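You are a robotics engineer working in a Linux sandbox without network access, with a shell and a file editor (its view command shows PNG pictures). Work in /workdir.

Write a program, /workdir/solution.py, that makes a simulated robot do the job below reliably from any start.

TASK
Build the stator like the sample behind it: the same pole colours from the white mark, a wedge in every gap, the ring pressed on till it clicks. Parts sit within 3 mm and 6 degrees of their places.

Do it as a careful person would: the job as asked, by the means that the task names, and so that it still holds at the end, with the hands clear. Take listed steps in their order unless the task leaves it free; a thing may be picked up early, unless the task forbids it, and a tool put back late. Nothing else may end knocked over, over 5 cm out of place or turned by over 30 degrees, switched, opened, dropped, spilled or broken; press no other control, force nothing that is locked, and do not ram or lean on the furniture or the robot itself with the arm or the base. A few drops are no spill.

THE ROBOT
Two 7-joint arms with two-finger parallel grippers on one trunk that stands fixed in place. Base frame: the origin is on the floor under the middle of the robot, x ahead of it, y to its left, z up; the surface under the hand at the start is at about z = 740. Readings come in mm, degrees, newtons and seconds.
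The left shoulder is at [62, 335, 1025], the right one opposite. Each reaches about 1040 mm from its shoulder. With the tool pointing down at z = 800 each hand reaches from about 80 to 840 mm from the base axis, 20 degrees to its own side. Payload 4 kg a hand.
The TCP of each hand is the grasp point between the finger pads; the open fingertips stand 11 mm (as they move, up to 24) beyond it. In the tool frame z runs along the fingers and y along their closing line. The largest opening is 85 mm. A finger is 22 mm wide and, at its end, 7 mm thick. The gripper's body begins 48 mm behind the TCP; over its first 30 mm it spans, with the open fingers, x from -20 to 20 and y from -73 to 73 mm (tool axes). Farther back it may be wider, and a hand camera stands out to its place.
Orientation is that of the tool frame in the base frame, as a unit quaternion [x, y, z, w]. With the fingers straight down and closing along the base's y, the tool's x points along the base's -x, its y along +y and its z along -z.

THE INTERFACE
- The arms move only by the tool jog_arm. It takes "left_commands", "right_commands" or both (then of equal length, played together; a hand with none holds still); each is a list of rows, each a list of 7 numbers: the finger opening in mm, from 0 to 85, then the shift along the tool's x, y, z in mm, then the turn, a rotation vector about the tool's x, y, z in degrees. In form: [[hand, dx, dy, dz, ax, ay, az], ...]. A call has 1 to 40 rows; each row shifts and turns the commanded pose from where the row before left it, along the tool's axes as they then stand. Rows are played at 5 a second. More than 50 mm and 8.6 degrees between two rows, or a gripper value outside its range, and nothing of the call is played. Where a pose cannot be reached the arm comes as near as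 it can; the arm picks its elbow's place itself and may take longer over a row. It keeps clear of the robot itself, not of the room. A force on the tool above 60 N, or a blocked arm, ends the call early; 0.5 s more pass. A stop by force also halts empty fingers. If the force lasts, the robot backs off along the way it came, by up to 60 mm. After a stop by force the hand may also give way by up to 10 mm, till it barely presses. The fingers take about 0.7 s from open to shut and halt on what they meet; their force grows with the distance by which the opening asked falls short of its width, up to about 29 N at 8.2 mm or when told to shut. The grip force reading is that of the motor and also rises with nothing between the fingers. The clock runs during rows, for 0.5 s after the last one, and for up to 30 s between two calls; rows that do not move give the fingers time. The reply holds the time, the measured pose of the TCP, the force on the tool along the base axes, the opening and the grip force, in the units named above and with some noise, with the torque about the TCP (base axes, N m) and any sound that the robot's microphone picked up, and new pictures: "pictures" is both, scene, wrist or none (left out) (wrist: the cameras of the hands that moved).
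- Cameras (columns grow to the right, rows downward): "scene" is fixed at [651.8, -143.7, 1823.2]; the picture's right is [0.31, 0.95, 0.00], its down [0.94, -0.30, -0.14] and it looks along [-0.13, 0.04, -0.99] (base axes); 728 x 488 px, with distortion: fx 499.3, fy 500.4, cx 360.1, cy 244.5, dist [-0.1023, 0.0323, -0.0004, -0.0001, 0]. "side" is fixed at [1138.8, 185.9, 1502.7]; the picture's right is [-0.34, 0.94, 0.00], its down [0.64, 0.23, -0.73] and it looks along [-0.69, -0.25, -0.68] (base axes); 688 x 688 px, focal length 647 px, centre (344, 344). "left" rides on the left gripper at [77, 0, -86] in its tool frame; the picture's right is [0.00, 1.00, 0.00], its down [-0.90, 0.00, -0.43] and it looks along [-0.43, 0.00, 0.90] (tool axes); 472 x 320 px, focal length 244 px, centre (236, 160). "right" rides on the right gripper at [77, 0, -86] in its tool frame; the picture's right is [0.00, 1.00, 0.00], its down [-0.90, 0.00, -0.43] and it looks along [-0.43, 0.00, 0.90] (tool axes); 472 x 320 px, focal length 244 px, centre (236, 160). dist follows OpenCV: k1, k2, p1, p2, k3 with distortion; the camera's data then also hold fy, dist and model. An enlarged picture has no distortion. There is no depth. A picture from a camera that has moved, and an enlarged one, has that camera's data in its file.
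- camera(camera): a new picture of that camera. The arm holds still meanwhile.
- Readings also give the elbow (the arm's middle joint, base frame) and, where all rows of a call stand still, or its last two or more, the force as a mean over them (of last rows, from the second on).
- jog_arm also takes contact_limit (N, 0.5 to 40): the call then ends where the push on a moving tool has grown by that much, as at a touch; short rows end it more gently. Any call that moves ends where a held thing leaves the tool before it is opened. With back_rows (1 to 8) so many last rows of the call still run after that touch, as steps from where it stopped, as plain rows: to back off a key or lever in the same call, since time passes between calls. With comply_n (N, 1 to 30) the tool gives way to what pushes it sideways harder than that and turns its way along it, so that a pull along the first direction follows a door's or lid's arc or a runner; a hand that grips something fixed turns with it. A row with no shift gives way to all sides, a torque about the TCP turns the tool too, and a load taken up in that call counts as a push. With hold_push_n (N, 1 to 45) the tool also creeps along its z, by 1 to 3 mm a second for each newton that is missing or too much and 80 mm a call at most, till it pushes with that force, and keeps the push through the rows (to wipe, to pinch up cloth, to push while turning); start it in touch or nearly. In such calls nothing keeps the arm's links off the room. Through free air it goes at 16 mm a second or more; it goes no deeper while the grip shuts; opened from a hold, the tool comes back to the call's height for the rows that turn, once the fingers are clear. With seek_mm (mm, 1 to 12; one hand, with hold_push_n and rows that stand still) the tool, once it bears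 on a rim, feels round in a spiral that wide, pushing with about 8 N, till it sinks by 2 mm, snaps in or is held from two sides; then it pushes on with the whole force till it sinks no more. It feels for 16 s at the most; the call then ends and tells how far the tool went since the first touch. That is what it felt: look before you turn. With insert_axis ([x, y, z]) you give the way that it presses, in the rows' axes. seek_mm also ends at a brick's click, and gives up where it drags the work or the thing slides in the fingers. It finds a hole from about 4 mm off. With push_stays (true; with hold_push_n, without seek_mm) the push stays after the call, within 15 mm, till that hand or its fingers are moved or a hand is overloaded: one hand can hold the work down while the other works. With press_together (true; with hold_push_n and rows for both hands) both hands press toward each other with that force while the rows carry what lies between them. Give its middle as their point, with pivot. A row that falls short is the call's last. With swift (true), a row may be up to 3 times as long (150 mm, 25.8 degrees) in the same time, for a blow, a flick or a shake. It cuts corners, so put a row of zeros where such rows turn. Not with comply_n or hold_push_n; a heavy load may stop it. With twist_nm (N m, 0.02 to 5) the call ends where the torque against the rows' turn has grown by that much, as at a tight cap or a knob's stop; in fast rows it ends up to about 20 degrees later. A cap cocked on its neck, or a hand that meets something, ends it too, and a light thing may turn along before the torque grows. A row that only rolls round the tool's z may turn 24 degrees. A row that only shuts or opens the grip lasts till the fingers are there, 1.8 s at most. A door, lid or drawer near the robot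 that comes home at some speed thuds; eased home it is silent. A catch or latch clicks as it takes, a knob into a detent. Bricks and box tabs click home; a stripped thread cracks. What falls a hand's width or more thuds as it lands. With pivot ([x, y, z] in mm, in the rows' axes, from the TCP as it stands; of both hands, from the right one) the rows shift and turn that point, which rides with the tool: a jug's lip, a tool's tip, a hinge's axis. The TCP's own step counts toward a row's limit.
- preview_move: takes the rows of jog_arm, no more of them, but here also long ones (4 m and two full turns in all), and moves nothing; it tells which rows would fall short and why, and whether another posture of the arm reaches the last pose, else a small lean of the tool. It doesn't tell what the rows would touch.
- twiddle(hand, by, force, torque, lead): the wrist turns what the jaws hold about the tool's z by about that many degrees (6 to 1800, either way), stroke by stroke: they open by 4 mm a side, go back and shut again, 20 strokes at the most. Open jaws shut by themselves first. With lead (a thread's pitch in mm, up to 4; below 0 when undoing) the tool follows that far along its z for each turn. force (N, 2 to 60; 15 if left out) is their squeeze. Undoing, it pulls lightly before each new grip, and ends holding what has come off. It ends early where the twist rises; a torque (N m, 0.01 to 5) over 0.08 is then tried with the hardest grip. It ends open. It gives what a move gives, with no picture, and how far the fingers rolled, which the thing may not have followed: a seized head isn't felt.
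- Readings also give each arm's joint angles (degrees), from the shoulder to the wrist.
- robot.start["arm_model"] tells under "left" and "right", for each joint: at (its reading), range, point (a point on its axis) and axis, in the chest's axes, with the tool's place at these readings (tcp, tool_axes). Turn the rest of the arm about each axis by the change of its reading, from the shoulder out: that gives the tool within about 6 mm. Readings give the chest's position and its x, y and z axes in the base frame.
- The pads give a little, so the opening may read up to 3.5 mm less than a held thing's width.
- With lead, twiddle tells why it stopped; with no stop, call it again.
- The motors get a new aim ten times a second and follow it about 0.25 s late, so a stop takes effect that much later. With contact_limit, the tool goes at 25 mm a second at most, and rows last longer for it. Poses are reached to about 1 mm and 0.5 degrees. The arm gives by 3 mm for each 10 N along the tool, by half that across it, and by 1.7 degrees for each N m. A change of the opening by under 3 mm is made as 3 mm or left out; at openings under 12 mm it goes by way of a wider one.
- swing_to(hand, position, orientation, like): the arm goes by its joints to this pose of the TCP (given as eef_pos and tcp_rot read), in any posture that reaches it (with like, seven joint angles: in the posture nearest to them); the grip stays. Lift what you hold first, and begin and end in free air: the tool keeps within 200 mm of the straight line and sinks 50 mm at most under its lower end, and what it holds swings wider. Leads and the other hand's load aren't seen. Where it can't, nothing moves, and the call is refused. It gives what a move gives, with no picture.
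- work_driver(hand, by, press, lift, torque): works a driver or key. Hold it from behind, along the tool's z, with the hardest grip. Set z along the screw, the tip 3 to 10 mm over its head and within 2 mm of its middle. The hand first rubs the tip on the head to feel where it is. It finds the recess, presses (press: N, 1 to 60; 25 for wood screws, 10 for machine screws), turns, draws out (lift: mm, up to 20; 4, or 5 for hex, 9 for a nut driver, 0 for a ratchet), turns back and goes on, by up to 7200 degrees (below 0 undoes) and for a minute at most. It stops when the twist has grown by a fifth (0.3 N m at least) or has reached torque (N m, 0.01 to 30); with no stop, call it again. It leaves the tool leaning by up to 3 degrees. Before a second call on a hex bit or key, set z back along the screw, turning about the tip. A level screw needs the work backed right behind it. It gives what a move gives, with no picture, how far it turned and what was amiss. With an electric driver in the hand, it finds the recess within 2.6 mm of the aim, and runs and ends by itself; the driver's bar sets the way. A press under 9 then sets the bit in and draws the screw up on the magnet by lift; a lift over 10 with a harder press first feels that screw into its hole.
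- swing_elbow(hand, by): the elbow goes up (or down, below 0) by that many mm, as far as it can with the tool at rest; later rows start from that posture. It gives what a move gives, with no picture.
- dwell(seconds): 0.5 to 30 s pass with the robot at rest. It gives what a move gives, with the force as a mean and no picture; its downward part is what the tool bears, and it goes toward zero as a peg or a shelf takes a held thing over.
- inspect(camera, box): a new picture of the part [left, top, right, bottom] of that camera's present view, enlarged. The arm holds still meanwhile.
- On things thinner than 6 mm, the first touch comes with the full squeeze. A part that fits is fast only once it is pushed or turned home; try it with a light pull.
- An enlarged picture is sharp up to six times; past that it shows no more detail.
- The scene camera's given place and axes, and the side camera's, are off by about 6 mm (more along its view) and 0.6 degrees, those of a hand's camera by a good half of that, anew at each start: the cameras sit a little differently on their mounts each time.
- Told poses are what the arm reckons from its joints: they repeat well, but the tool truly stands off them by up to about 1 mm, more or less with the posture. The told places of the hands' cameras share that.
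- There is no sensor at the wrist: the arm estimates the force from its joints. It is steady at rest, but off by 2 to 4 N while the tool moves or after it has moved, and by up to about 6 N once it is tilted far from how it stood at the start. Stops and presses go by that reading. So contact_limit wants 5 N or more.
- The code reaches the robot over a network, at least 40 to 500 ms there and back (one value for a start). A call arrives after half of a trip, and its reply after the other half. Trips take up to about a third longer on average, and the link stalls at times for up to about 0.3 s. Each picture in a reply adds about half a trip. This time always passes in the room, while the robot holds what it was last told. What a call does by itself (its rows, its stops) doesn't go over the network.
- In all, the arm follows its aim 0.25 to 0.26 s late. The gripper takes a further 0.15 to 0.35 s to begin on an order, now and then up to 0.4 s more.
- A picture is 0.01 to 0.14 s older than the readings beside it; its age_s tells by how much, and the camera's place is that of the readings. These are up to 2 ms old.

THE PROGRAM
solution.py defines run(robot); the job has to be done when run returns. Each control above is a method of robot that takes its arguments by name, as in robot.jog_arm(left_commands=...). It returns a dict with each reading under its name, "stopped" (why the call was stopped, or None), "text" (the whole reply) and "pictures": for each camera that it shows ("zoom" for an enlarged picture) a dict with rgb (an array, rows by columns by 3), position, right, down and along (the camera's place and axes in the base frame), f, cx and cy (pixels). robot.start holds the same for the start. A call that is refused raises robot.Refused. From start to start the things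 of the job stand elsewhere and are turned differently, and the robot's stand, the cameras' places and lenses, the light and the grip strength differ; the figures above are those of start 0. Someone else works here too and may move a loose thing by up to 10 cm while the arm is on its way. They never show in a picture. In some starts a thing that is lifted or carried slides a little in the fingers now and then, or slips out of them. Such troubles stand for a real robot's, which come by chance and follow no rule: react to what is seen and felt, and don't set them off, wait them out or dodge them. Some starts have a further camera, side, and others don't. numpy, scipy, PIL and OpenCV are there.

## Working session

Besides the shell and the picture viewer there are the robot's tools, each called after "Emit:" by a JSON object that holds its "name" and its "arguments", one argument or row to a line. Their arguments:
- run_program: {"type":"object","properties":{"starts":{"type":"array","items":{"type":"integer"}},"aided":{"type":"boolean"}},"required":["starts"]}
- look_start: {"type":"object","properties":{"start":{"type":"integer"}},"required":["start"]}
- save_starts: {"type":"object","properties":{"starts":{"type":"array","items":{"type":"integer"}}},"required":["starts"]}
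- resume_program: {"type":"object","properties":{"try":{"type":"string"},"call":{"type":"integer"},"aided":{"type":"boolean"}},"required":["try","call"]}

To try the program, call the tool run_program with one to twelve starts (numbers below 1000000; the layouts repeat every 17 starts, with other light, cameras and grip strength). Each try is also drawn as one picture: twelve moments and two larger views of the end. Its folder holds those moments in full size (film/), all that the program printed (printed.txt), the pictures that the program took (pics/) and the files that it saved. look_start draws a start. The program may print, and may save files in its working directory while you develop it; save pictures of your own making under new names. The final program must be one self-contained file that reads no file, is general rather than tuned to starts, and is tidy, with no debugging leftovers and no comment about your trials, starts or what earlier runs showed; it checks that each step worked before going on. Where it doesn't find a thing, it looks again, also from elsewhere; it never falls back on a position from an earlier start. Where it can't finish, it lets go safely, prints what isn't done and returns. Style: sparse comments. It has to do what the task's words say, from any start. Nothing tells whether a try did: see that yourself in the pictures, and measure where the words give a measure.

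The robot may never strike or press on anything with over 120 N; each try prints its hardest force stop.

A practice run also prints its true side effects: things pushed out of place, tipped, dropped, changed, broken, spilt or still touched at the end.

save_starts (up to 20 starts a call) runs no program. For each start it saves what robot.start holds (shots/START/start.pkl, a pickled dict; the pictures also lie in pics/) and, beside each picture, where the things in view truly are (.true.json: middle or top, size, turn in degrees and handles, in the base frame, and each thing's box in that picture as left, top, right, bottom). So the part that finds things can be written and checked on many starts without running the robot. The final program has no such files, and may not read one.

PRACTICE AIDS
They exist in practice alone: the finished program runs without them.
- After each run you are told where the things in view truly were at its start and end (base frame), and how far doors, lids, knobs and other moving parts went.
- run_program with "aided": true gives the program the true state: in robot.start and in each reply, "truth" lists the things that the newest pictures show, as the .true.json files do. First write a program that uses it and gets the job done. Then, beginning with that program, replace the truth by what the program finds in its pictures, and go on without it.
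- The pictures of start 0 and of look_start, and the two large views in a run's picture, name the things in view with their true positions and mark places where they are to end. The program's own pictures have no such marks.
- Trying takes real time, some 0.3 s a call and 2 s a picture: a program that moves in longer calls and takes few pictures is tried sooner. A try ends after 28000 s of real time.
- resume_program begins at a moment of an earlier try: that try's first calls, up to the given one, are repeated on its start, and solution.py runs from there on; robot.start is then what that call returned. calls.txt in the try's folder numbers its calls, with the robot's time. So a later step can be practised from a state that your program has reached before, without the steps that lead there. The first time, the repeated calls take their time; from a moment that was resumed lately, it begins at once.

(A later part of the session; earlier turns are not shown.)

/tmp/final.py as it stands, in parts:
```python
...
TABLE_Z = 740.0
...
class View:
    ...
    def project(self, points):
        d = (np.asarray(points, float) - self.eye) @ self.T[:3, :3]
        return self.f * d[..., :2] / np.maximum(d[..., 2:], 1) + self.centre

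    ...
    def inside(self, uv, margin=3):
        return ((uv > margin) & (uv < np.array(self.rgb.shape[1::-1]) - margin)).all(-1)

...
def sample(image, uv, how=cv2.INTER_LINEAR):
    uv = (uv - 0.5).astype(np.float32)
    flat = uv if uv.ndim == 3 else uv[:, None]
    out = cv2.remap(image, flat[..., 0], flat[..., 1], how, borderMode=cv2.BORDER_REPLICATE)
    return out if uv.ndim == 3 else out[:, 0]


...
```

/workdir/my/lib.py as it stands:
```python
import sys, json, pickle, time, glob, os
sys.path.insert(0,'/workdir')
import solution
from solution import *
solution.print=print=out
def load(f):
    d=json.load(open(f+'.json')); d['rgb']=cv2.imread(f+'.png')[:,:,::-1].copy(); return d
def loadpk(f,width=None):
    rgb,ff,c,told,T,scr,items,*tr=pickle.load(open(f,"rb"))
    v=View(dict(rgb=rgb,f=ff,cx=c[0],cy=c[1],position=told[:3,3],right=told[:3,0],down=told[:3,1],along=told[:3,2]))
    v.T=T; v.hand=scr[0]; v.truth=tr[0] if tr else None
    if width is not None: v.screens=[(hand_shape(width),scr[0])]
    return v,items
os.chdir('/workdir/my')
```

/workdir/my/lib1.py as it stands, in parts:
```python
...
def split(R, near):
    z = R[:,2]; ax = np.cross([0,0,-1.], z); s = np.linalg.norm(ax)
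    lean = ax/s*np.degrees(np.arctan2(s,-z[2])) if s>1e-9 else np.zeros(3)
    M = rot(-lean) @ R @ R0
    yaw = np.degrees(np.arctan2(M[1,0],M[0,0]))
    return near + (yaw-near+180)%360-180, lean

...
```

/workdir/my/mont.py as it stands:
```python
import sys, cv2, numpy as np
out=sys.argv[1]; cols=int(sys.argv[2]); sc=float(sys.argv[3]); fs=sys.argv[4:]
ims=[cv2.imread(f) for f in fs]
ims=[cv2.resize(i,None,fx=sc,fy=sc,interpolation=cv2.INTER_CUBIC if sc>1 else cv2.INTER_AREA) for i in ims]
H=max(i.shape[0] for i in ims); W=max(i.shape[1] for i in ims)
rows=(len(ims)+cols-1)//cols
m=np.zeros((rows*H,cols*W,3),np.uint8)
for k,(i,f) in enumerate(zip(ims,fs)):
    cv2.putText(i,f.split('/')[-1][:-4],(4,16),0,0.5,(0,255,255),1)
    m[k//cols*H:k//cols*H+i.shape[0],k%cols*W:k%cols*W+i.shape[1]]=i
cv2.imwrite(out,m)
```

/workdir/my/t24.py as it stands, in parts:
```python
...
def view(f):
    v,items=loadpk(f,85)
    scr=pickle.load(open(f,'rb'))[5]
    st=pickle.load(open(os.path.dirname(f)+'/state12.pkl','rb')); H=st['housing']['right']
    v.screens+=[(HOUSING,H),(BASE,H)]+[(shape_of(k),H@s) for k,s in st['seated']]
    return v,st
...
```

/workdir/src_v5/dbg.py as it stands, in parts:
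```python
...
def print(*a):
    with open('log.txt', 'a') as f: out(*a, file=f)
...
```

Emit:
{"name": "run_program", "arguments": {
  "starts": [1015,1022,1023,1024,1025,1026,1027,1028,1029,1030,1031,1032]
}}

```text
start 1015: the program ran to its end; ended at 745 s after 319 calls; force stops 0; side effects: none; picture: runs/031_start1015/film.png
truly, at the start (base frame, mm): red pole middle [671.0, 278.0, 773.0], turned -69.0 degrees; coil wedge middle [537.0, -159.0, 766.0], turned -62.0 degrees; yellow pole middle [400.0, 177.0, 773.0], turned 7.0 degrees; coil wedge middle [431.0, -267.0, 766.0], turned -22.0 degrees; blue pole middle [410.0, 270.0, 773.0], turned -146.0 degrees; coil wedge middle [551.0, -300.0, 766.0], turned 108.0 degrees; red pole middle [517.0, 203.0, 773.0], turned -12.0 degrees; coil wedge middle [473.0, -166.0, 766.0], turned -29.0 degrees; yellow pole middle [624.0, 187.0, 773.0], turned -81.0 degrees; coil wedge middle [410.0, -194.0, 766.0], turned 76.0 degrees; blue pole middle [601.0, 272.0, 773.0], turned 37.0 degrees; coil wedge middle [496.0, -318.0, 766.0], turned -128.0 degrees; locking ring middle [699.0, -206.0, 756.0], turned -69.0 degrees; sample stator middle [803.0, 32.0, 815.0], turned -85.0 degrees
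truly, at the end (base frame, mm): red pole middle [507.0, -21.0, 787.0], turned 179.0 degrees; coil wedge middle [509.0, 7.0, 780.0], turned 149.0 degrees; yellow pole middle [531.0, -61.0, 787.0], turned -120.0 degrees; coil wedge middle [555.0, -74.0, 780.0], turned -88.0 degrees; blue pole middle [578.0, -61.0, 787.0], turned -58.0 degrees; coil wedge middle [555.0, 34.0, 780.0], turned 89.0 degrees; red pole middle [603.0, -20.0, 787.0], turned 1.0 degrees; coil wedge middle [601.0, 7.0, 780.0], turned 29.0 degrees; yellow pole middle [579.0, 21.0, 787.0], turned 60.0 degrees; coil wedge middle [509.0, -47.0, 780.0], turned -150.0 degrees; blue pole middle [531.0, 22.0, 787.0], turned 120.0 degrees; coil wedge middle [600.0, -47.0, 780.0], turned -29.0 degrees; locking ring middle [555.0, -20.0, 817.0], turned 90.0 degrees
Done: poles and wedges are seated and the ring has clicked. ['277 red pole slipped out of ', '552 wedge slipped out of the', '640 ring slipped out of the '] 6

start 1022: the program ran to its end; ended at 659 s after 277 calls; force stops 0; side effects: none; picture: runs/031_start1022/film.png
truly, at the start (base frame, mm): red pole middle [605.0, 231.0, 773.0], turned -109.0 degrees; coil wedge middle [391.0, -169.0, 766.0], turned 96.0 degrees; yellow pole middle [413.0, 184.0, 773.0], turned 44.0 degrees; coil wedge middle [395.0, -219.0, 766.0], turned -49.0 degrees; blue pole middle [407.0, 348.0, 773.0], turned -156.0 degrees; coil wedge middle [409.0, -288.0, 766.0], turned 156.0 degrees; red pole middle [650.0, 361.0, 773.0], turned 69.0 degrees; coil wedge middle [462.0, -147.0, 766.0], turned -21.0 degrees; yellow pole middle [634.0, 140.0, 773.0], turned -71.0 degrees; coil wedge middle [476.0, -263.0, 766.0], turned -101.0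 degrees; blue pole middle [411.0, 261.0, 773.0], turned -167.0 degrees; coil wedge middle [542.0, -242.0, 766.0], turned -142.0 degrees; locking ring middle [679.0, -287.0, 756.0], turned -84.0 degrees; sample stator middle [837.0, 131.0, 815.0], turned -122.0 degrees
truly, at the end (base frame, mm): red pole middle [603.0, -20.0, 787.0], turned 0.0 degrees; coil wedge middle [601.0, -47.0, 780.0], turned -30.0 degrees; yellow pole middle [531.0, -61.0, 787.0], turned -120.0 degrees; coil wedge middle [555.0, -74.0, 780.0], turned -90.0 degrees; blue pole middle [578.0, -61.0, 787.0], turned -59.0 degrees; coil wedge middle [508.0, -47.0, 780.0], turned -150.0 degrees; red pole middle [507.0, -20.0, 787.0], turned -180.0 degrees; coil wedge middle [555.0, 34.0, 780.0], turned 90.0 degrees; yellow pole middle [579.0, 21.0, 787.0], turned 60.0 degrees; coil wedge middle [602.0, 7.0, 780.0], turned 30.0 degrees; blue pole middle [531.0, 21.0, 787.0], turned 120.0 degrees; coil wedge middle [509.0, 7.0, 780.0], turned 150.0 degrees; locking ring middle [555.0, -20.0, 817.0], turned 90.0 degrees
Done: poles and wedges are seated and the ring has clicked. ['156 red pole is no longer wh'] 1

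start 1023: the program ran to its end; ended at 620 s after 276 calls; force stops 0; side effects: none; picture: runs/031_start1023/film.png
truly, at the start (base frame, mm): red pole middle [691.0, 189.0, 773.0], turned -62.0 degrees; coil wedge middle [546.0, -156.0, 766.0], turned -103.0 degrees; yellow pole middle [573.0, 131.0, 773.0], turned 29.0 degrees; coil wedge middle [632.0, -365.0, 766.0], turned -34.0 degrees; blue pole middle [525.0, 300.0, 773.0], turned -159.0 degrees; coil wedge middle [636.0, -433.0, 766.0], turned -146.0 degrees; red pole middle [710.0, 315.0, 773.0], turned 65.0 degrees; coil wedge middle [686.0, -192.0, 766.0], turned -1.0 degrees; yellow pole middle [700.0, 79.0, 773.0], turned -174.0 degrees; coil wedge middle [590.0, -206.0, 766.0], turned 104.0 degrees; blue pole middle [484.0, 124.0, 773.0], turned 155.0 degrees; coil wedge middle [606.0, -307.0, 766.0], turned -140.0 degrees; locking ring middle [840.0, -214.0, 756.0], turned -78.0 degrees
truly, at the end (base frame, mm): red pole middle [608.0, -70.0, 787.0], turned 180.0 degrees; coil wedge middle [609.0, -97.0, 780.0], turned -150.0 degrees; yellow pole middle [631.0, -111.0, 787.0], turned -120.0 degrees; coil wedge middle [702.0, -43.0, 780.0], turned 30.0 degrees; blue pole middle [678.0, -111.0, 787.0], turned -59.0 degrees; coil wedge middle [655.0, -16.0, 780.0], turned 89.0 degrees; red pole middle [703.0, -70.0, 787.0], turned -1.0 degrees; coil wedge middle [608.0, -43.0, 780.0], turned 148.0 degrees; yellow pole middle [679.0, -29.0, 787.0], turned 60.0 degrees; coil wedge middle [702.0, -97.0, 780.0], turned -30.0 degrees; blue pole middle [631.0, -28.0, 787.0], turned 120.0 degrees; coil wedge middle [655.0, -124.0, 780.0], turned -90.0 degrees; locking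 ring middle [655.0, -70.0, 817.0], turned -91.0 degrees
Done: poles and wedges are seated and the ring has clicked. [] 0

start 1024: the program ran to its end; ended at 750 s after 283 calls; force stops 0; side effects: none; picture: runs/031_start1024/film.png
truly, at the start (base frame, mm): red pole middle [741.0, 187.0, 773.0], turned -98.0 degrees; coil wedge middle [497.0, -216.0, 766.0], turned -71.0 degrees; yellow pole middle [502.0, 70.0, 773.0], turned 7.0 degrees; coil wedge middle [482.0, -271.0, 766.0], turned -68.0 degrees; blue pole middle [549.0, 243.0, 773.0], turned 158.0 degrees; coil wedge middle [490.0, -412.0, 766.0], turned -85.0 degrees; red pole middle [716.0, 300.0, 773.0], turned -3.0 degrees; coil wedge middle [537.0, -329.0, 766.0], turned -1.0 degrees; yellow pole middle [731.0, 42.0, 773.0], turned -65.0 degrees; coil wedge middle [536.0, -269.0, 766.0], turned -121.0 degrees; blue pole middle [583.0, 171.0, 773.0], turned 176.0 degrees; coil wedge middle [555.0, -483.0, 766.0], turned -108.0 degrees; locking ring middle [733.0, -302.0, 756.0], turned -61.0 degrees
truly, at the end (base frame, mm): red pole middle [608.0, -120.0, 787.0], turned 180.0 degrees; coil wedge middle [701.0, -147.0, 780.0], turned -29.0 degrees; yellow pole middle [631.0, -161.0, 787.0], turned -119.0 degrees; coil wedge middle [608.0, -147.0, 780.0], turned -150.0 degrees; blue pole middle [631.0, -79.0, 787.0], turned 120.0 degrees; coil wedge middle [655.0, -174.0, 780.0], turned -89.0 degrees; red pole middle [703.0, -120.0, 787.0], turned 0.0 degrees; coil wedge middle [702.0, -93.0, 780.0], turned 28.0 degrees; yellow pole middle [679.0, -79.0, 787.0], turned 61.0 degrees; coil wedge middle [655.0, -66.0, 780.0], turned 89.0 degrees; blue pole middle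 [679.0, -161.0, 787.0], turned -59.0 degrees; coil wedge middle [608.0, -93.0, 780.0], turned 150.0 degrees; locking ring middle [655.0, -120.0, 817.0], turned 90.0 degrees
Done: poles and wedges are seated and the ring has clicked. [] 0

start 1025: the program ran to its end; ended at 631 s after 283 calls; force stops 0; side effects: none; picture: runs/031_start1025/film.png
truly, at the start (base frame, mm): red pole middle [667.0, 176.0, 773.0], turned -162.0 degrees; coil wedge middle [583.0, -395.0, 766.0], turned -51.0 degrees; yellow pole middle [518.0, 79.0, 773.0], turned -9.0 degrees; coil wedge middle [480.0, -303.0, 766.0], turned -74.0 degrees; blue pole middle [530.0, 240.0, 773.0], turned -165.0 degrees; coil wedge middle [441.0, -415.0, 766.0], turned -160.0 degrees; red pole middle [605.0, 155.0, 773.0], turned 86.0 degrees; coil wedge middle [455.0, -237.0, 766.0], turned 17.0 degrees; yellow pole middle [671.0, 50.0, 773.0], turned -108.0 degrees; coil wedge middle [527.0, -367.0, 766.0], turned 69.0 degrees; blue pole middle [596.0, 41.0, 773.0], turned 169.0 degrees; coil wedge middle [637.0, -496.0, 766.0], turned 23.0 degrees; locking ring middle [731.0, -294.0, 756.0], turned -50.0 degrees
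truly, at the end (base frame, mm): red pole middle [557.0, -120.0, 787.0], turned 180.0 degrees; coil wedge middle [605.0, -66.0, 780.0], turned 90.0 degrees; yellow pole middle [581.0, -161.0, 787.0], turned -120.0 degrees; coil wedge middle [651.0, -146.0, 780.0], turned -29.0 degrees; blue pole middle [581.0, -78.0, 787.0], turned 120.0 degrees; coil wedge middle [559.0, -147.0, 780.0], turned -150.0 degrees; red pole middle [652.0, -120.0, 787.0], turned 0.0 degrees; coil wedge middle [605.0, -174.0, 780.0], turned -90.0 degrees; yellow pole middle [629.0, -79.0, 787.0], turned 60.0 degrees; coil wedge middle [651.0, -94.0, 780.0], turned 30.0 degrees; blue pole middle [628.0, -161.0, 787.0], turned -59.0 degrees; coil wedge middle [558.0, -93.0, 780.0], turned 148.0 degrees; locking ring middle [605.0, -120.0, 817.0], turned 91.0 degrees
Done: poles and wedges are seated and the ring has clicked. [] 0

start 1026: the program ran to its end; ended at 553 s after 260 calls; force stops 0; side effects: none; picture: runs/031_start1026/film.png
truly, at the start (base frame, mm): red pole middle [583.0, 205.0, 773.0], turned -121.0 degrees; coil wedge middle [416.0, -137.0, 766.0], turned -85.0 degrees; yellow pole middle [389.0, 114.0, 773.0], turned -175.0 degrees; coil wedge middle [412.0, -232.0, 766.0], turned -58.0 degrees; blue pole middle [420.0, 298.0, 773.0], turned 178.0 degrees; coil wedge middle [419.0, -393.0, 766.0], turned -72.0 degrees; red pole middle [519.0, 283.0, 773.0], turned 28.0 degrees; coil wedge middle [471.0, -252.0, 766.0], turned -19.0 degrees; yellow pole middle [598.0, 73.0, 773.0], turned -124.0 degrees; coil wedge middle [401.0, -282.0, 766.0], turned 73.0 degrees; blue pole middle [498.0, 151.0, 773.0], turned 157.0 degrees; coil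 wedge middle [509.0, -318.0, 766.0], turned -83.0 degrees; locking ring middle [650.0, -320.0, 756.0], turned -87.0 degrees
truly, at the end (base frame, mm): red pole middle [507.0, -70.0, 787.0], turned -180.0 degrees; coil wedge middle [602.0, -43.0, 780.0], turned 31.0 degrees; yellow pole middle [531.0, -111.0, 787.0], turned -120.0 degrees; coil wedge middle [601.0, -97.0, 780.0], turned -29.0 degrees; blue pole middle [578.0, -111.0, 787.0], turned -59.0 degrees; coil wedge middle [555.0, -124.0, 780.0], turned -88.0 degrees; red pole middle [603.0, -70.0, 787.0], turned 1.0 degrees; coil wedge middle [555.0, -16.0, 780.0], turned 91.0 degrees; yellow pole middle [579.0, -29.0, 787.0], turned 61.0 degrees; coil wedge middle [509.0, -97.0, 780.0], turned -150.0 degrees; blue pole middle [531.0, -29.0, 787.0], turned 120.0 degrees; coil wedge middle [508.0, -43.0, 780.0], turned 151.0 degrees; locking ring middle [555.0, -70.0, 817.0], turned 91.0 degrees
Done: poles and wedges are seated and the ring has clicked. [] 0

start 1027: the program ran to its end; ended at 1018 s after 427 calls; force stops 0; side effects: none; picture: runs/031_start1027/film.png
truly, at the start (base frame, mm): red pole middle [690.0, 261.0, 773.0], turned -84.0 degrees; coil wedge middle [482.0, -185.0, 766.0], turned -119.0 degrees; yellow pole middle [562.0, 126.0, 773.0], turned 29.0 degrees; coil wedge middle [535.0, -228.0, 766.0], turned -61.0 degrees; blue pole middle [556.0, 376.0, 773.0], turned -167.0 degrees; coil wedge middle [612.0, -413.0, 766.0], turned -93.0 degrees; red pole middle [650.0, 369.0, 773.0], turned 59.0 degrees; coil wedge middle [578.0, -136.0, 766.0], turned -7.0 degrees; yellow pole middle [697.0, 157.0, 773.0], turned -94.0 degrees; coil wedge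 middle [603.0, -272.0, 766.0], turned 73.0 degrees; blue pole middle [519.0, 256.0, 773.0], turned 174.0 degrees; coil wedge middle [526.0, -348.0, 766.0], turned -22.0 degrees; locking ring middle [748.0, -246.0, 756.0], turned -105.0 degrees
truly, at the end (base frame, mm): red pole middle [607.0, -20.0, 787.0], turned -179.0 degrees; coil wedge middle [609.0, -47.0, 780.0], turned -150.0 degrees; yellow pole middle [631.0, -61.0, 787.0], turned -120.0 degrees; coil wedge middle [702.0, -47.0, 780.0], turned -29.0 degrees; blue pole middle [631.0, 21.0, 787.0], turned 120.0 degrees; coil wedge middle [655.0, 33.0, 780.0], turned 90.0 degrees; red pole middle [703.0, -20.0, 787.0], turned 1.0 degrees; coil wedge middle [608.0, 6.0, 780.0], turned 151.0 degrees; yellow pole middle [679.0, 21.0, 787.0], turned 60.0 degrees; coil wedge middle [701.0, 6.0, 780.0], turned 31.0 degrees; blue pole middle [678.0, -61.0, 787.0], turned -58.0 degrees; coil wedge middle [655.0, -74.0, 780.0], turned -90.0 degrees; locking ring middle [655.0, -20.0, 817.0], turned -90.0 degrees
Done: poles and wedges are seated and the ring has clicked. ['277 red pole slipped out of ', '334 red pole slipped out of ', '496 red pole slipped out of ', '561 red pole slipped out of ', '704 red pole slipped out of '] 10

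start 1028: the program ran to its end; ended at 705 s after 278 calls; force stops 0; side effects: none; picture: runs/031_start1028/film.png
truly, at the start (base frame, mm): red pole middle [674.0, 134.0, 773.0], turned 130.0 degrees; coil wedge middle [477.0, -192.0, 766.0], turned -77.0 degrees; yellow pole middle [392.0, 27.0, 773.0], turned -4.0 degrees; coil wedge middle [397.0, -249.0, 766.0], turned -71.0 degrees; blue pole middle [494.0, 285.0, 773.0], turned 92.0 degrees; coil wedge middle [437.0, -413.0, 766.0], turned 173.0 degrees; red pole middle [716.0, 280.0, 773.0], turned 98.0 degrees; coil wedge middle [561.0, -184.0, 766.0], turned -12.0 degrees; yellow pole middle [570.0, 56.0, 773.0], turned -73.0 degrees; coil wedge middle [529.0, -245.0, 766.0], turned 62.0 degrees; blue pole middle [480.0, 165.0, 773.0], turned -168.0 degrees; coil wedge middle [523.0, -327.0, 766.0], turned -101.0 degrees; locking ring middle [681.0, -339.0, 756.0], turned -61.0 degrees
truly, at the end (base frame, mm): red pole middle [603.0, -70.0, 787.0], turned 0.0 degrees; coil wedge middle [602.0, -97.0, 780.0], turned -30.0 degrees; yellow pole middle [531.0, -111.0, 787.0], turned -121.0 degrees; coil wedge middle [508.0, -97.0, 780.0], turned -151.0 degrees; blue pole middle [579.0, -111.0, 787.0], turned -59.0 degrees; coil wedge middle [555.0, -124.0, 780.0], turned -90.0 degrees; red pole middle [507.0, -70.0, 787.0], turned 179.0 degrees; coil wedge middle [509.0, -44.0, 780.0], turned 149.0 degrees; yellow pole middle [579.0, -29.0, 787.0], turned 61.0 degrees; coil wedge middle [555.0, -17.0, 780.0], turned 89.0 degrees; blue pole middle [531.0, -28.0, 787.0], turned 120.0 degrees; coil wedge middle [601.0, -43.0, 780.0], turned 31.0 degrees; locking ring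 middle [555.0, -70.0, 817.0], turned 89.0 degrees
Done: poles and wedges are seated and the ring has clicked. ['269 grip on the yellow pole '] 1

start 1029: the program ran to its end; ended at 979 s after 396 calls; force stops 0; side effects: none; picture: runs/031_start1029/film.png
truly, at the start (base frame, mm): red pole middle [711.0, 107.0, 773.0], turned -120.0 degrees; coil wedge middle [451.0, -185.0, 766.0], turned -152.0 degrees; yellow pole middle [630.0, 182.0, 773.0], turned 4.0 degrees; coil wedge middle [590.0, -283.0, 766.0], turned -36.0 degrees; blue pole middle [444.0, 307.0, 773.0], turned 166.0 degrees; coil wedge middle [473.0, -370.0, 766.0], turned 164.0 degrees; red pole middle [595.0, 331.0, 773.0], turned 44.0 degrees; coil wedge middle [505.0, -258.0, 766.0], turned -38.0 degrees; yellow pole middle [644.0, 119.0, 773.0], turned -92.0 degrees; coil wedge middle [604.0, -373.0, 766.0], turned 89.0 degrees; blue pole middle [447.0, 89.0, 773.0], turned -168.0 degrees; coil wedge middle [615.0, -426.0, 766.0], turned 41.0 degrees; locking ring middle [750.0, -281.0, 756.0], turned -56.0 degrees; sample stator middle [877.0, 2.0, 815.0], turned -62.0 degrees
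truly, at the end (base frame, mm): red pole middle [558.0, -70.0, 787.0], turned 180.0 degrees; coil wedge middle [605.0, -124.0, 780.0], turned -90.0 degrees; yellow pole middle [582.0, -111.0, 787.0], turned -121.0 degrees; coil wedge middle [652.0, -43.0, 780.0], turned 30.0 degrees; blue pole middle [628.0, -111.0, 787.0], turned -59.0 degrees; coil wedge middle [559.0, -97.0, 780.0], turned -151.0 degrees; red pole middle [653.0, -70.0, 787.0], turned 0.0 degrees; coil wedge middle [650.0, -97.0, 780.0], turned -29.0 degrees; yellow pole middle [629.0, -29.0, 787.0], turned 61.0 degrees; coil wedge middle [605.0, -17.0, 780.0], turned 90.0 degrees; blue pole middle [581.0, -29.0, 787.0], turned 120.0 degrees; coil wedge middle [558.0, -43.0, 780.0], turned 151.0 degrees; locking ring middle [605.0, -70.0, 817.0], turned 90.0 degrees
Done: poles and wedges are seated and the ring has clicked. ['110 blue pole slipped out of', '159 blue pole slipped out of', '354 yellow pole slipped out ', '464 red pole slipped out of '] 7

start 1030: the program ran to its end; ended at 632 s after 259 calls; force stops 0; side effects: none; picture: runs/031_start1030/film.png
truly, at the start (base frame, mm): red pole middle [781.0, 257.0, 773.0], turned -24.0 degrees; coil wedge middle [538.0, -201.0, 766.0], turned -114.0 degrees; yellow pole middle [509.0, 158.0, 773.0], turned 37.0 degrees; coil wedge middle [491.0, -251.0, 766.0], turned 86.0 degrees; blue pole middle [515.0, 269.0, 773.0], turned -15.0 degrees; coil wedge middle [603.0, -401.0, 766.0], turned -153.0 degrees; red pole middle [647.0, 323.0, 773.0], turned 59.0 degrees; coil wedge middle [575.0, -130.0, 766.0], turned -18.0 degrees; yellow pole middle [666.0, 173.0, 773.0], turned 162.0 degrees; coil wedge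 middle [586.0, -267.0, 766.0], turned -68.0 degrees; blue pole middle [649.0, 248.0, 773.0], turned -176.0 degrees; coil wedge middle [540.0, -341.0, 766.0], turned 97.0 degrees; locking ring middle [753.0, -208.0, 756.0], turned -59.0 degrees
truly, at the end (base frame, mm): red pole middle [607.0, -20.0, 787.0], turned -180.0 degrees; coil wedge middle [701.0, -47.0, 780.0], turned -29.0 degrees; yellow pole middle [631.0, -61.0, 787.0], turned -120.0 degrees; coil wedge middle [609.0, -47.0, 780.0], turned -149.0 degrees; blue pole middle [678.0, -61.0, 787.0], turned -58.0 degrees; coil wedge middle [655.0, 34.0, 780.0], turned 90.0 degrees; red pole middle [702.0, -20.0, 787.0], turned 1.0 degrees; coil wedge middle [609.0, 7.0, 780.0], turned 150.0 degrees; yellow pole middle [679.0, 21.0, 787.0], turned 60.0 degrees; coil wedge middle [701.0, 6.0, 780.0], turned 30.0 degrees; blue pole middle [631.0, 22.0, 787.0], turned 120.0 degrees; coil wedge middle [655.0, -74.0, 780.0], turned -88.0 degrees; locking ring middle [655.0, -20.0, 817.0], turned 90.0 degrees
Done: poles and wedges are seated and the ring has clicked. [] 0

start 1031: the program ran to its end; ended at 811 s after 328 calls; force stops 0; side effects: none; picture: runs/031_start1031/film.png
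truly, at the start (base frame, mm): red pole middle [689.0, 185.0, 773.0], turned -82.0 degrees; coil wedge middle [493.0, -130.0, 766.0], turned -83.0 degrees; yellow pole middle [546.0, 128.0, 773.0], turned 31.0 degrees; coil wedge middle [539.0, -339.0, 766.0], turned -25.0 degrees; blue pole middle [520.0, 227.0, 773.0], turned 173.0 degrees; coil wedge middle [516.0, -398.0, 766.0], turned -151.0 degrees; red pole middle [714.0, 247.0, 773.0], turned -18.0 degrees; coil wedge middle [508.0, -248.0, 766.0], turned -10.0 degrees; yellow pole middle [744.0, 51.0, 773.0], turned -115.0 degrees; coil wedge middle [563.0, -215.0, 766.0], turned 100.0 degrees; blue pole middle [624.0, 210.0, 773.0], turned 42.0 degrees; coil wedge middle [716.0, -425.0, 766.0], turned -97.0 degrees; locking ring middle [715.0, -289.0, 756.0], turned -83.0 degrees
truly, at the end (base frame, mm): red pole middle [607.0, -70.0, 787.0], turned 180.0 degrees; coil wedge middle [655.0, -123.0, 780.0], turned -90.0 degrees; yellow pole middle [631.0, -111.0, 787.0], turned -120.0 degrees; coil wedge middle [701.0, -97.0, 780.0], turned -30.0 degrees; blue pole middle [678.0, -111.0, 787.0], turned -59.0 degrees; coil wedge middle [609.0, -43.0, 780.0], turned 151.0 degrees; red pole middle [703.0, -70.0, 787.0], turned -1.0 degrees; coil wedge middle [609.0, -97.0, 780.0], turned -150.0 degrees; yellow pole middle [679.0, -29.0, 787.0], turned 60.0 degrees; coil wedge middle [702.0, -43.0, 780.0], turned 30.0 degrees; blue pole middle [631.0, -29.0, 787.0], turned 120.0 degrees; coil wedge middle [655.0, -16.0, 780.0], turned 90.0 degrees; locking ring middle [655.0, -70.0, 817.0], turned 89.0 degrees
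Done: poles and wedges are seated and the ring has clicked. ['514 wedge is not in its seat'] 6

start 1032: the program ran to its end; ended at 537 s after 263 calls; force stops 0; side effects: none; picture: runs/031_start1032/film.png
truly, at the start (base frame, mm): red pole middle [671.0, 278.0, 773.0], turned -69.0 degrees; coil wedge middle [537.0, -159.0, 766.0], turned -62.0 degrees; yellow pole middle [400.0, 177.0, 773.0], turned 7.0 degrees; coil wedge middle [431.0, -267.0, 766.0], turned -22.0 degrees; blue pole middle [410.0, 270.0, 773.0], turned -146.0 degrees; coil wedge middle [551.0, -300.0, 766.0], turned 108.0 degrees; red pole middle [517.0, 203.0, 773.0], turned -12.0 degrees; coil wedge middle [473.0, -166.0, 766.0], turned -29.0 degrees; yellow pole middle [624.0, 187.0, 773.0], turned -81.0 degrees; coil wedge middle [410.0, -194.0, 766.0], turned 76.0 degrees; blue pole middle [601.0, 272.0, 773.0], turned 37.0 degrees; coil wedge middle [496.0, -318.0, 766.0], turned -128.0 degrees; locking ring middle [699.0, -206.0, 756.0], turned -69.0 degrees; sample stator middle [803.0, 32.0, 815.0], turned -85.0 degrees
truly, at the end (base frame, mm): red pole middle [507.0, -20.0, 787.0], turned 180.0 degrees; coil wedge middle [508.0, 7.0, 780.0], turned 150.0 degrees; yellow pole middle [531.0, -61.0, 787.0], turned -119.0 degrees; coil wedge middle [555.0, -73.0, 780.0], turned -89.0 degrees; blue pole middle [579.0, -61.0, 787.0], turned -60.0 degrees; coil wedge middle [555.0, 34.0, 780.0], turned 90.0 degrees; red pole middle [603.0, -20.0, 787.0], turned 1.0 degrees; coil wedge middle [602.0, 7.0, 780.0], turned 31.0 degrees; yellow pole middle [579.0, 21.0, 787.0], turned 60.0 degrees; coil wedge middle [508.0, -47.0, 780.0], turned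 -150.0 degrees; blue pole middle [531.0, 22.0, 787.0], turned 120.0 degrees; coil wedge middle [602.0, -47.0, 780.0], turned -30.0 degrees; locking ring middle [555.0, -20.0, 817.0], turned 90.0 degrees
Done: poles and wedges are seated and the ring has clicked. [] 0
```

```bash
cd /workdir/runs; grep -E 'lost|plan |  grip |set down|in hand' 031_start1027/log.txt | sed "s/'stopped in row/row/; s/the held thing.*one'//" | cut -c1-150 | sed -n 8,44p; echo; grep -B9 -A44 'TROUBLE the wedge is not in' 031_start1031/log.txt | cut -c1-170 | grep -v 'held \['
```

```text
  grip True 25.2 [-0.7 -0.2  0.6] [0.64, -0.26, 0.38, -0.24, 0.01, -0.12] 228.6
  plan left 0.0 w 24.8 tilt 0 0 twist 28 -42 goal [608. -20. 754.] 0
  grip True 25.2 [-1.3 -3.2  1.6] [-1.24, -0.36, -0.04, -0.22, -0.25, -0.11] 276.4
   lost [row 4 (left hand): ] 0.0 [-1.3 -5.2 96.1] 277.9 []
  plan left 0.0 w 24.8 tilt 0 0 twist 30 -42 goal [608. -20. 754.] 0
  grip True 25.2 [0.  0.3 0.2] [-0.21, -0.01, -0.06, -0.01, 0.0, -0.06] 332.2
   lost ['heard: thud', row 8 (left hand): ] 0.0 [-24.7 -85.   96. ] 334.7 ['heard: thud']
  plan left 1.2 w 24.8 tilt 0 0 twist -58 -107 goal [632.  21. 754.] 0
  grip True 25.2 [ 1.3 -1.5  3.4] [0.08, 0.17, -0.35, 0.14, 0.19, 0.19] 451.1
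  plan left 0.0 w 24.8 tilt 0 0 twist 15 -42 goal [608. -20. 754.] 0
  grip True 25.2 [-0.3 -0.7  0.8] [0.0, -0.08, -0.59, -0.04, -0.35, 0.21] 493.8
   lost ['heard: thud', row 12 (left hand): ] 0.0 [ -42.3 -141.9   95.9] 496.9 ['heard: thud']
  plan left 10.9 w 39.6 tilt 44 47 twist -119 -13 goal [528. 255. 806.] 0
  grip True 38.4 [-1.3 -0.4  1.5] [0.26, -0.58, -0.01, -0.18, -0.23, 0.24] 559.7
   lost [row 5 (left hand): ] 0.0 [  0.2   0.8 108.4] 561.2 []
  no plan right 82 0 0
  plan left 11.0 w 39.6 tilt 44 46 twist 58 -121 goal [592. 165. 806.] 0
  grip True 38.4 [-2.9 -0.7  2.1] [-0.13, -0.0, -0.14, -0.17, 0.22, -0.07] 664.7
  in hand [-1.04, 0.25, 0.4, 0.09, -0.03, -0.59] 0.89 38.4 
  set down [-0.72, -0.91, -0.84, 0.12, -0.36, -0.06] [-0.2 -0.8  0.1] 0.89
  plan left 0.0 w 24.8 tilt 0 0 twist 93 -42 goal [608. -20. 754.] 0
  grip True 25.2 [-0.2 -2.   1.7] [0.47, -0.09, -0.51, -0.06, 0.1, -0.15] 703.0
   lost [row 4 (left hand): ] 0.0 [-0.3 -1.1 94. ] 704.4 []
  plan right 2.5 w 24.8 tilt 8 8 twist 4 -140 goal [608. -20. 754.] 0
  grip True 25.2 [ 0.2 -0.5  1.4] [0.46, -1.22, -1.11, -0.03, 0.32, -0.19] 746.6
  plan right 0.0 w 23.2 tilt 0 0 twist 55 17 goal [609. -46. 754.] 0
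  grip True 22.8 [0.3 1.2 1.5] [-0.64, -0.61, 1.1, 0.01, -0.17, 0.19] 782.4
  plan right 0.0 w 23.2 tilt 0 0 twist -7 -98 goal [655. -73. 754.] 0
  grip True 22.8 [-0.5 -0.3  1.9] [-0.34, -0.33, -1.02, -0.35, -0.03, 0.31] 809.8
  plan right 0.3 w 23.2 tilt 8 8 twist -73 -42 goal [702. -46. 754.] 0
  grip True 22.8 [-0.2  0.3  1.3] [-0.69, -0.88, 0.04, 0.15, 0.06, -0.15] 838.9
  plan right 1.1 w 23.2 tilt 8 8 twist 33 -46 goal [701.   7. 754.] 0
  grip True 22.8 [-0.2  0.1  1.7] [0.35, -0.0, 0.69, 0.06, 0.01, -0.03] 867.9
  plan right 1.7 w 23.2 tilt 8 8 twist -140 17 goal [655.  34. 754.] 0
  grip True 22.8 [-0.3  0.9  0.8] [-0.76, 0.66, 0.45, 0.1, -0.13, 0.17] 903.8
  plan right 0.0 w 23.2 tilt 0 0 twist 106 -107 goal [609.   7. 754.] 0
  grip True 22.8 [-0.7  0.3  0.8] [-0.9, -1.0, -0.89, -0.13, -0.45, -0.21] 939.2

  measure [0.33, 0.14, 0.22, 0.32, -0.14, 0.76] 0.84 H [-0.18, 0.03, -0.18, 0.01, -0.01, -0.01] 0.86 22.9 [-1.8  2.   0.4] 
      -> 45 held
  entry [0.26, -0.42, 72.35, -0.05, -0.02, 0.02]
  down True 31.0 [0.43, 0.17, 31.25, -0.01, -0.18, 0.02] [ 0.3 -0.4 -0.3] 22.9
  seated [-0.02, 0.03, 0.19, -0.05, -0.02, 0.02] 1.0 1  []
      -> 46 seated
  seated [0.03, 0.01, 0.09, -0.02, 0.06, 0.03] 1.0 1  []
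      -> 47 seated
TROUBLE the wedge is not in its seat [(34.4, []), (84.7, [])]
Trying again: the wedge is not in its seat
survey [-16.  10.] [908. -39.] [('w', 569, -215), ('w', 519, -398), ('w', 544, -340), ('w', 719, -425), ('w', 489, 535), ('r', 719, -288)]
wedge to 90 by right from [654. -70.] t 519.0
  seated [-0.01, -0.04, 0.22, 0.07, -0.03, 0.02] 1.0 1  []
      -> 48 seated
  seated [0.0, -0.06, 0.13, 0.09, -0.05, 0.02] 1.0 1  []
      -> 49 seated
wedge to 150 by right from [ 544. -340.] t 527.0
    found [(0.89, 0), (0.78, 0), (0.75, 0), (0.79, 0), (0.68, 90), (0.69, 90), (0.71, 0)]
  locate wedge [537.64, -339.16, 738.94, 0.0, -0.0, -27.03] 0.89 0.1 
      -> 50 find
  plan right 0.3 w 23.2 tilt 8 8 twist -9 -38 goal [701. -97. 753.] 0
  hover [537.58, -338.97, 738.98, 0.01, 0.0, -26.44] 0.81 0.68 
      -> 51 hover
  grip True 22.9 [-1.5 -0.4  1.1] [-0.57, 0.17, -1.56, -0.26, -0.2, 0.1] 544.0
  predicted  548.1
  measure [0.55, 0.37, 0.57, 0.53, 0.23, 0.41] 0.81 H [0.09, 0.17, 0.11, 0.01, -0.0, -0.0] 0.9 22.9 [-0.9  1.5 -0.1] 
      -> 52 held
  entry [-0.62, -0.84, 71.66, -0.39, 0.03, 0.16]
  down True 30.8 [-0.33, 0.24, 30.52, 0.27, -0.13, -0.38] [-1.5  0.1  0.2] 22.9
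  seated [-0.07, -0.01, 0.6, 0.03, -0.14, 0.1] 0.99 1  []
      -> 53 seated
  seated [-0.09, -0.04, 0.44, 0.09, -0.18, 0.11] 0.97 1  []
      -> 54 seated
wedge to -150 by right from [ 569. -215.] t 561.9
    found [(0.88, 0), (0.8, 0), (0.8, 0), (0.85, 0), (0.75, 0), (0.73, 0), (0.72, 0)]
  locate wedge [561.53, -214.98, 739.15, -0.0, 0.0, 101.98] 0.88 0.08 
      -> 55 find
  plan right 0.3 w 23.2 tilt 8 8 twist 57 -43 goal [700. -43. 753.] 0
  hover [561.88, -215.03, 739.02, 0.0, 0.0, 101.53] 0.8 0.71 
      -> 56 hover
  grip True 22.9 [-0.2 -0.3 -0.2] [-0.34, 0.12, -0.68, 0.35, 0.16, -0.1] 579.4
  predicted  583.9
  measure [0.48, 0.41, 0.41, 0.12, -0.26, 0.06] 0.81 H [-0.14, 0.1, 0.31, -0.0, -0.01, 0.0] 0.91 22.9 [-1.3 -0.7 -0.6] 
      -> 57 held
  entry [-0.43, 0.29, 72.41, 0.05, -0.28, 0.43]
  down True 31.4 [-0.32, 0.15, 30.07, 0.24, 0.41, -0.27] [ 0.5  1.8 -0.6] 22.9
  seated [0.15, -0.05, -0.42, 0.1, 0.31, -0.03] 1.0 1  []
      -> 58 seated
wedge to -90 by left from [489. 535.] t 410.6
  locate wedge False 0.0 0.0 False
      -> 59 find
```

```bash
cd /workdir/my; python mont.py m1.jpg 3 0.5 ../runs/031_start1031/d04[6-9]_*.jpg ../runs/031_start1031/d05[19]_*.jpg; grep TROUBLE ../runs/031_start1031/log.txt | cut -c1-70; cat t22.py | head -30
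```

```text
TROUBLE no wedge is to be seen at 519, -397 [(34.4, []), (85.1, [])]
TROUBLE the wedge is not in its seat [(34.4, []), (84.7, [])]
TROUBLE no wedge is to be seen at 489, 535 [(85.1, []), (33.7, [])]
TROUBLE no wedge is to be seen at 519, -397 [(85.1, []), (85.1, [])]
TROUBLE no wedge is to be seen at 489, 535 [(85.1, []), (85.1, [])]
TROUBLE no wedge is to be seen at 654, -69 [(85.1, []), (85.1, [])]
from lib import *
import solution, re
solution.print=lambda *a:None
rows=[]
for d in sorted(glob.glob('../runs/02[1245]_*')):
    log=open(d+'/log.txt').read().split('\n')
    kind=None; kinds={}
    for l in log:
        m=re.match(r'^([a-z]+) to -?\d+ by',l)
        if m: kind=m.group(1)
        m=re.match(r'^ +-> (\d+) seated',l)
        if m: kinds[int(m.group(1))]=(kind,float(re.search(r'\] (\S+) \d+ ',prev).group(1)))
        prev=l
    for n,(kind,share) in kinds.items():
        f=d+'/d%03d_seated.pkl'%n
        v,items=loadpk(f)
        if not v.truth: continue
        v.screens=[(hand_shape(v.truth['width']),v.hand)]
        P=items[0]; H=items[1]
        tr=[t for t in v.truth['truth'] if apart(t['centre'],P[:2,3])<6 and t['centre'][2]<850 and kind in t['name']]
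        rows.append((f,kind,share,bool(tr)))
pickle.dump(rows,open('seated_rows.pkl','wb'))
import collections
print(collections.Counter((stage(k),t) for _,k,_,t in rows))
for f,kind,share,t in rows:
    if kind=='ring':
        if not t or share<0.7: print(f[8:],kind,share,t)
        continue
    v,items=loadpk(f); v.screens=[(hand_shape(v.truth['width']),v.hand)]
    P=items[0]; H=items[1]
```

View /workdir/my/m1.jpg

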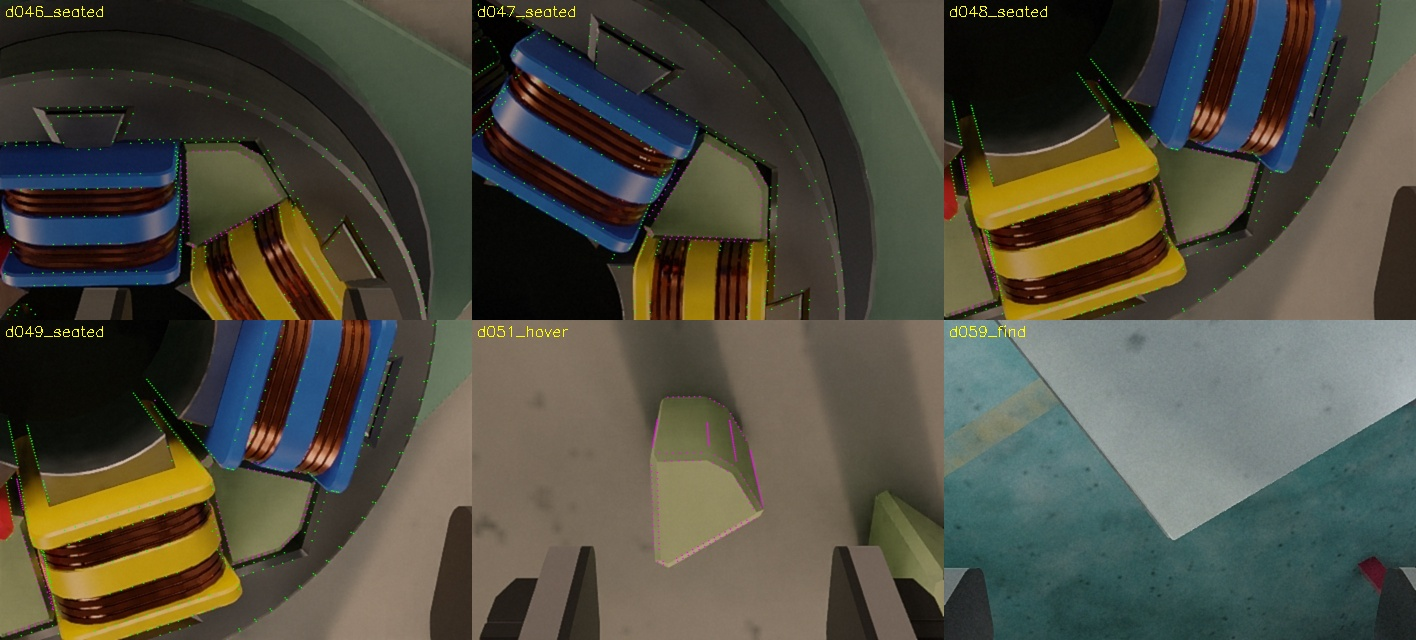

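```bash
cd /workdir/my; cat > t31.py <<'EOF'
from lib import *
def old_grey(rgb,grey=None):
    image = cv2.GaussianBlur(rgb.astype(np.float32) / 255, (0, 0), 0.7)
    grey = np.ones(3, np.float32) if grey is None else grey
    for most in (0.22, 0.12):
        hsv = cv2.cvtColor(image / grey, cv2.COLOR_RGB2HSV)
        plain = image[(hsv[..., 1] < most) & (hsv[..., 2] > 0.25) & (hsv[..., 2] < 0.92)]
        if len(plain) > 0.08 * hsv[..., 0].size:
            grey = np.median(plain / plain.mean(1, keepdims=True), 0)
    return grey
def table_grey(view):
    points=np.array([(x,y,TABLE_Z) for x in range(420,900,8) for y in range(-480,480,8)])
    uv=view.project(points); px=sample(view.rgb.astype(np.float32),uv[view.inside(uv)])
    px=px[px.max(1)>=np.percentile(px.max(1),40)]
    px=px[px.max(1)<250]
    return np.median(px/px.mean(1,keepdims=True),0),len(px)
if __name__=='__main__':
  rows=[]; seen=set()
  for d in sorted(glob.glob('../runs/0[23]*'))+sorted(glob.glob('../shots/*')):
    key=d.split('start')[-1].split('/')[-1]
    if key in seen: continue
    for cam in ('left','right','scene'):
        f=glob.glob(d+f'/pics/*{cam}.png')
        if not f: continue
        seen.add(key)
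        v=View(load(sorted(f)[0][:-4])); g,n=table_grey(v); o=old_grey(v.rgb)
        rows.append((1-g.min()/g.max(),abs(g-o).max(),d[3:],cam,g.round(2),o.round(2),n))
  print(len(rows),np.percentile([r[0] for r in rows],[50,90,97,100]).round(2),min(r[6] for r in rows))
  for r in sorted(rows,key=first,reverse=True)[:10]: print(round(r[0],2),*r[2:])
  print()
  for r in sorted(rows,key=lambda r:r[1],reverse=True)[:8]: print(round(r[0],2),*r[2:])
  print([old_grey(loadpk(f)[0].rgb).round(2).tolist() for f in sorted(glob.glob('../runs/031_start1031/d0[45]*.pkl'))])
EOF
export OMP_NUM_THREADS=1; python t31.py
```

```text
309 [0.08 0.12 0.14 0.25] 1863
0.25 runs/031_start1031 right [1.14 1.01 0.86] [0.95 1.08 0.97] 3518
0.2 runs/031_start1028 scene [0.88 1.03 1.09] [0.88 1.03 1.09] 4323
0.18 runs/027_start75 right [0.88 1.04 1.07] [0.88 1.04 1.07] 3642
0.15 shots/28 left [1.07 1.02 0.91] [1.06 1.02 0.92] 3219
0.15 runs/029_start1000 left [1.06 1.04 0.9 ] [1.05 1.04 0.9 ] 4054
0.15 runs/030_start1014 right [1.05 1.06 0.9 ] [1.04 1.05 0.91] 2777
0.15 runs/031_start1028 left [0.91 1.02 1.07] [0.91 1.02 1.07] 3242
0.15 runs/030_start1012 right [1.06 1.03 0.91] [1.06 1.03 0.91] 3075
0.14 runs/028_start93 right [0.91 1.03 1.06] [0.91 1.03 1.06] 3095
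0.14 runs/021_start16 right [0.91 1.04 1.06] [0.91 1.04 1.06] 3198

0.25 runs/031_start1031 right [1.14 1.01 0.86] [0.95 1.08 0.97] 3518
0.07 runs/030_start1016 scene [1.01 1.03 0.96] [0.99 1.03 0.98] 4320
0.12 runs/028_start99 right [1.01 1.06 0.94] [0.98 1.05 0.96] 2428
0.09 runs/029_start1000 scene [1.01 1.04 0.95] [0.99 1.04 0.97] 4320
0.08 shots/14 left [1.03 1.02 0.95] [1.01 1.02 0.96] 3693
0.08 shots/14 scene [1.03 1.03 0.94] [1.02 1.02 0.96] 4321
0.06 runs/030_start1016 left [1.   1.03 0.97] [0.99 1.03 0.98] 3135
0.11 runs/028_start99 scene [1.02 1.05 0.93] [1.01 1.05 0.95] 4320
[[1.0, 1.0, 1.0], [1.1200000047683716, 1.0, 0.8799999952316284], [1.1100000143051147, 0.9900000095367432, 0.8899999856948853], [1.1200000047683716, 1.0, 0.8799999952316284], [1.1200000047683716, 1.0099999904632568, 0.8700000047683716], [1.1200000047683716, 1.0, 0.8799999952316284], [0.9800000190734863, 1.1299999952316284, 0.8899999856948853], [0.9900000095367432, 1.1200000047683716, 0.8899999856948853], [1.1399999856948853, 1.0, 0.8600000143051147], [1.1299999952316284, 1.0, 0.8600000143051147], [1.1399999856948853, 1.0, 0.8600000143051147], [1.0, 1.0, 1.0], [1.1299999952316284, 1.0, 0.8799999952316284], [0.9800000190734863, 1.1200000047683716, 0.8999999761581421], [1.100000023841858, 0.9900000095367432, 0.9100000262260437], [1.1299999952316284, 1.0, 0.8700000047683716], [1.0, 1.0, 1.0], [1.1299999952316284, 1.0, 0.8799999952316284], [1.1299999952316284, 0.9900000095367432, 0.8799999952316284], [0.949999988079071, 1.0299999713897705, 1.0199999809265137]]
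```

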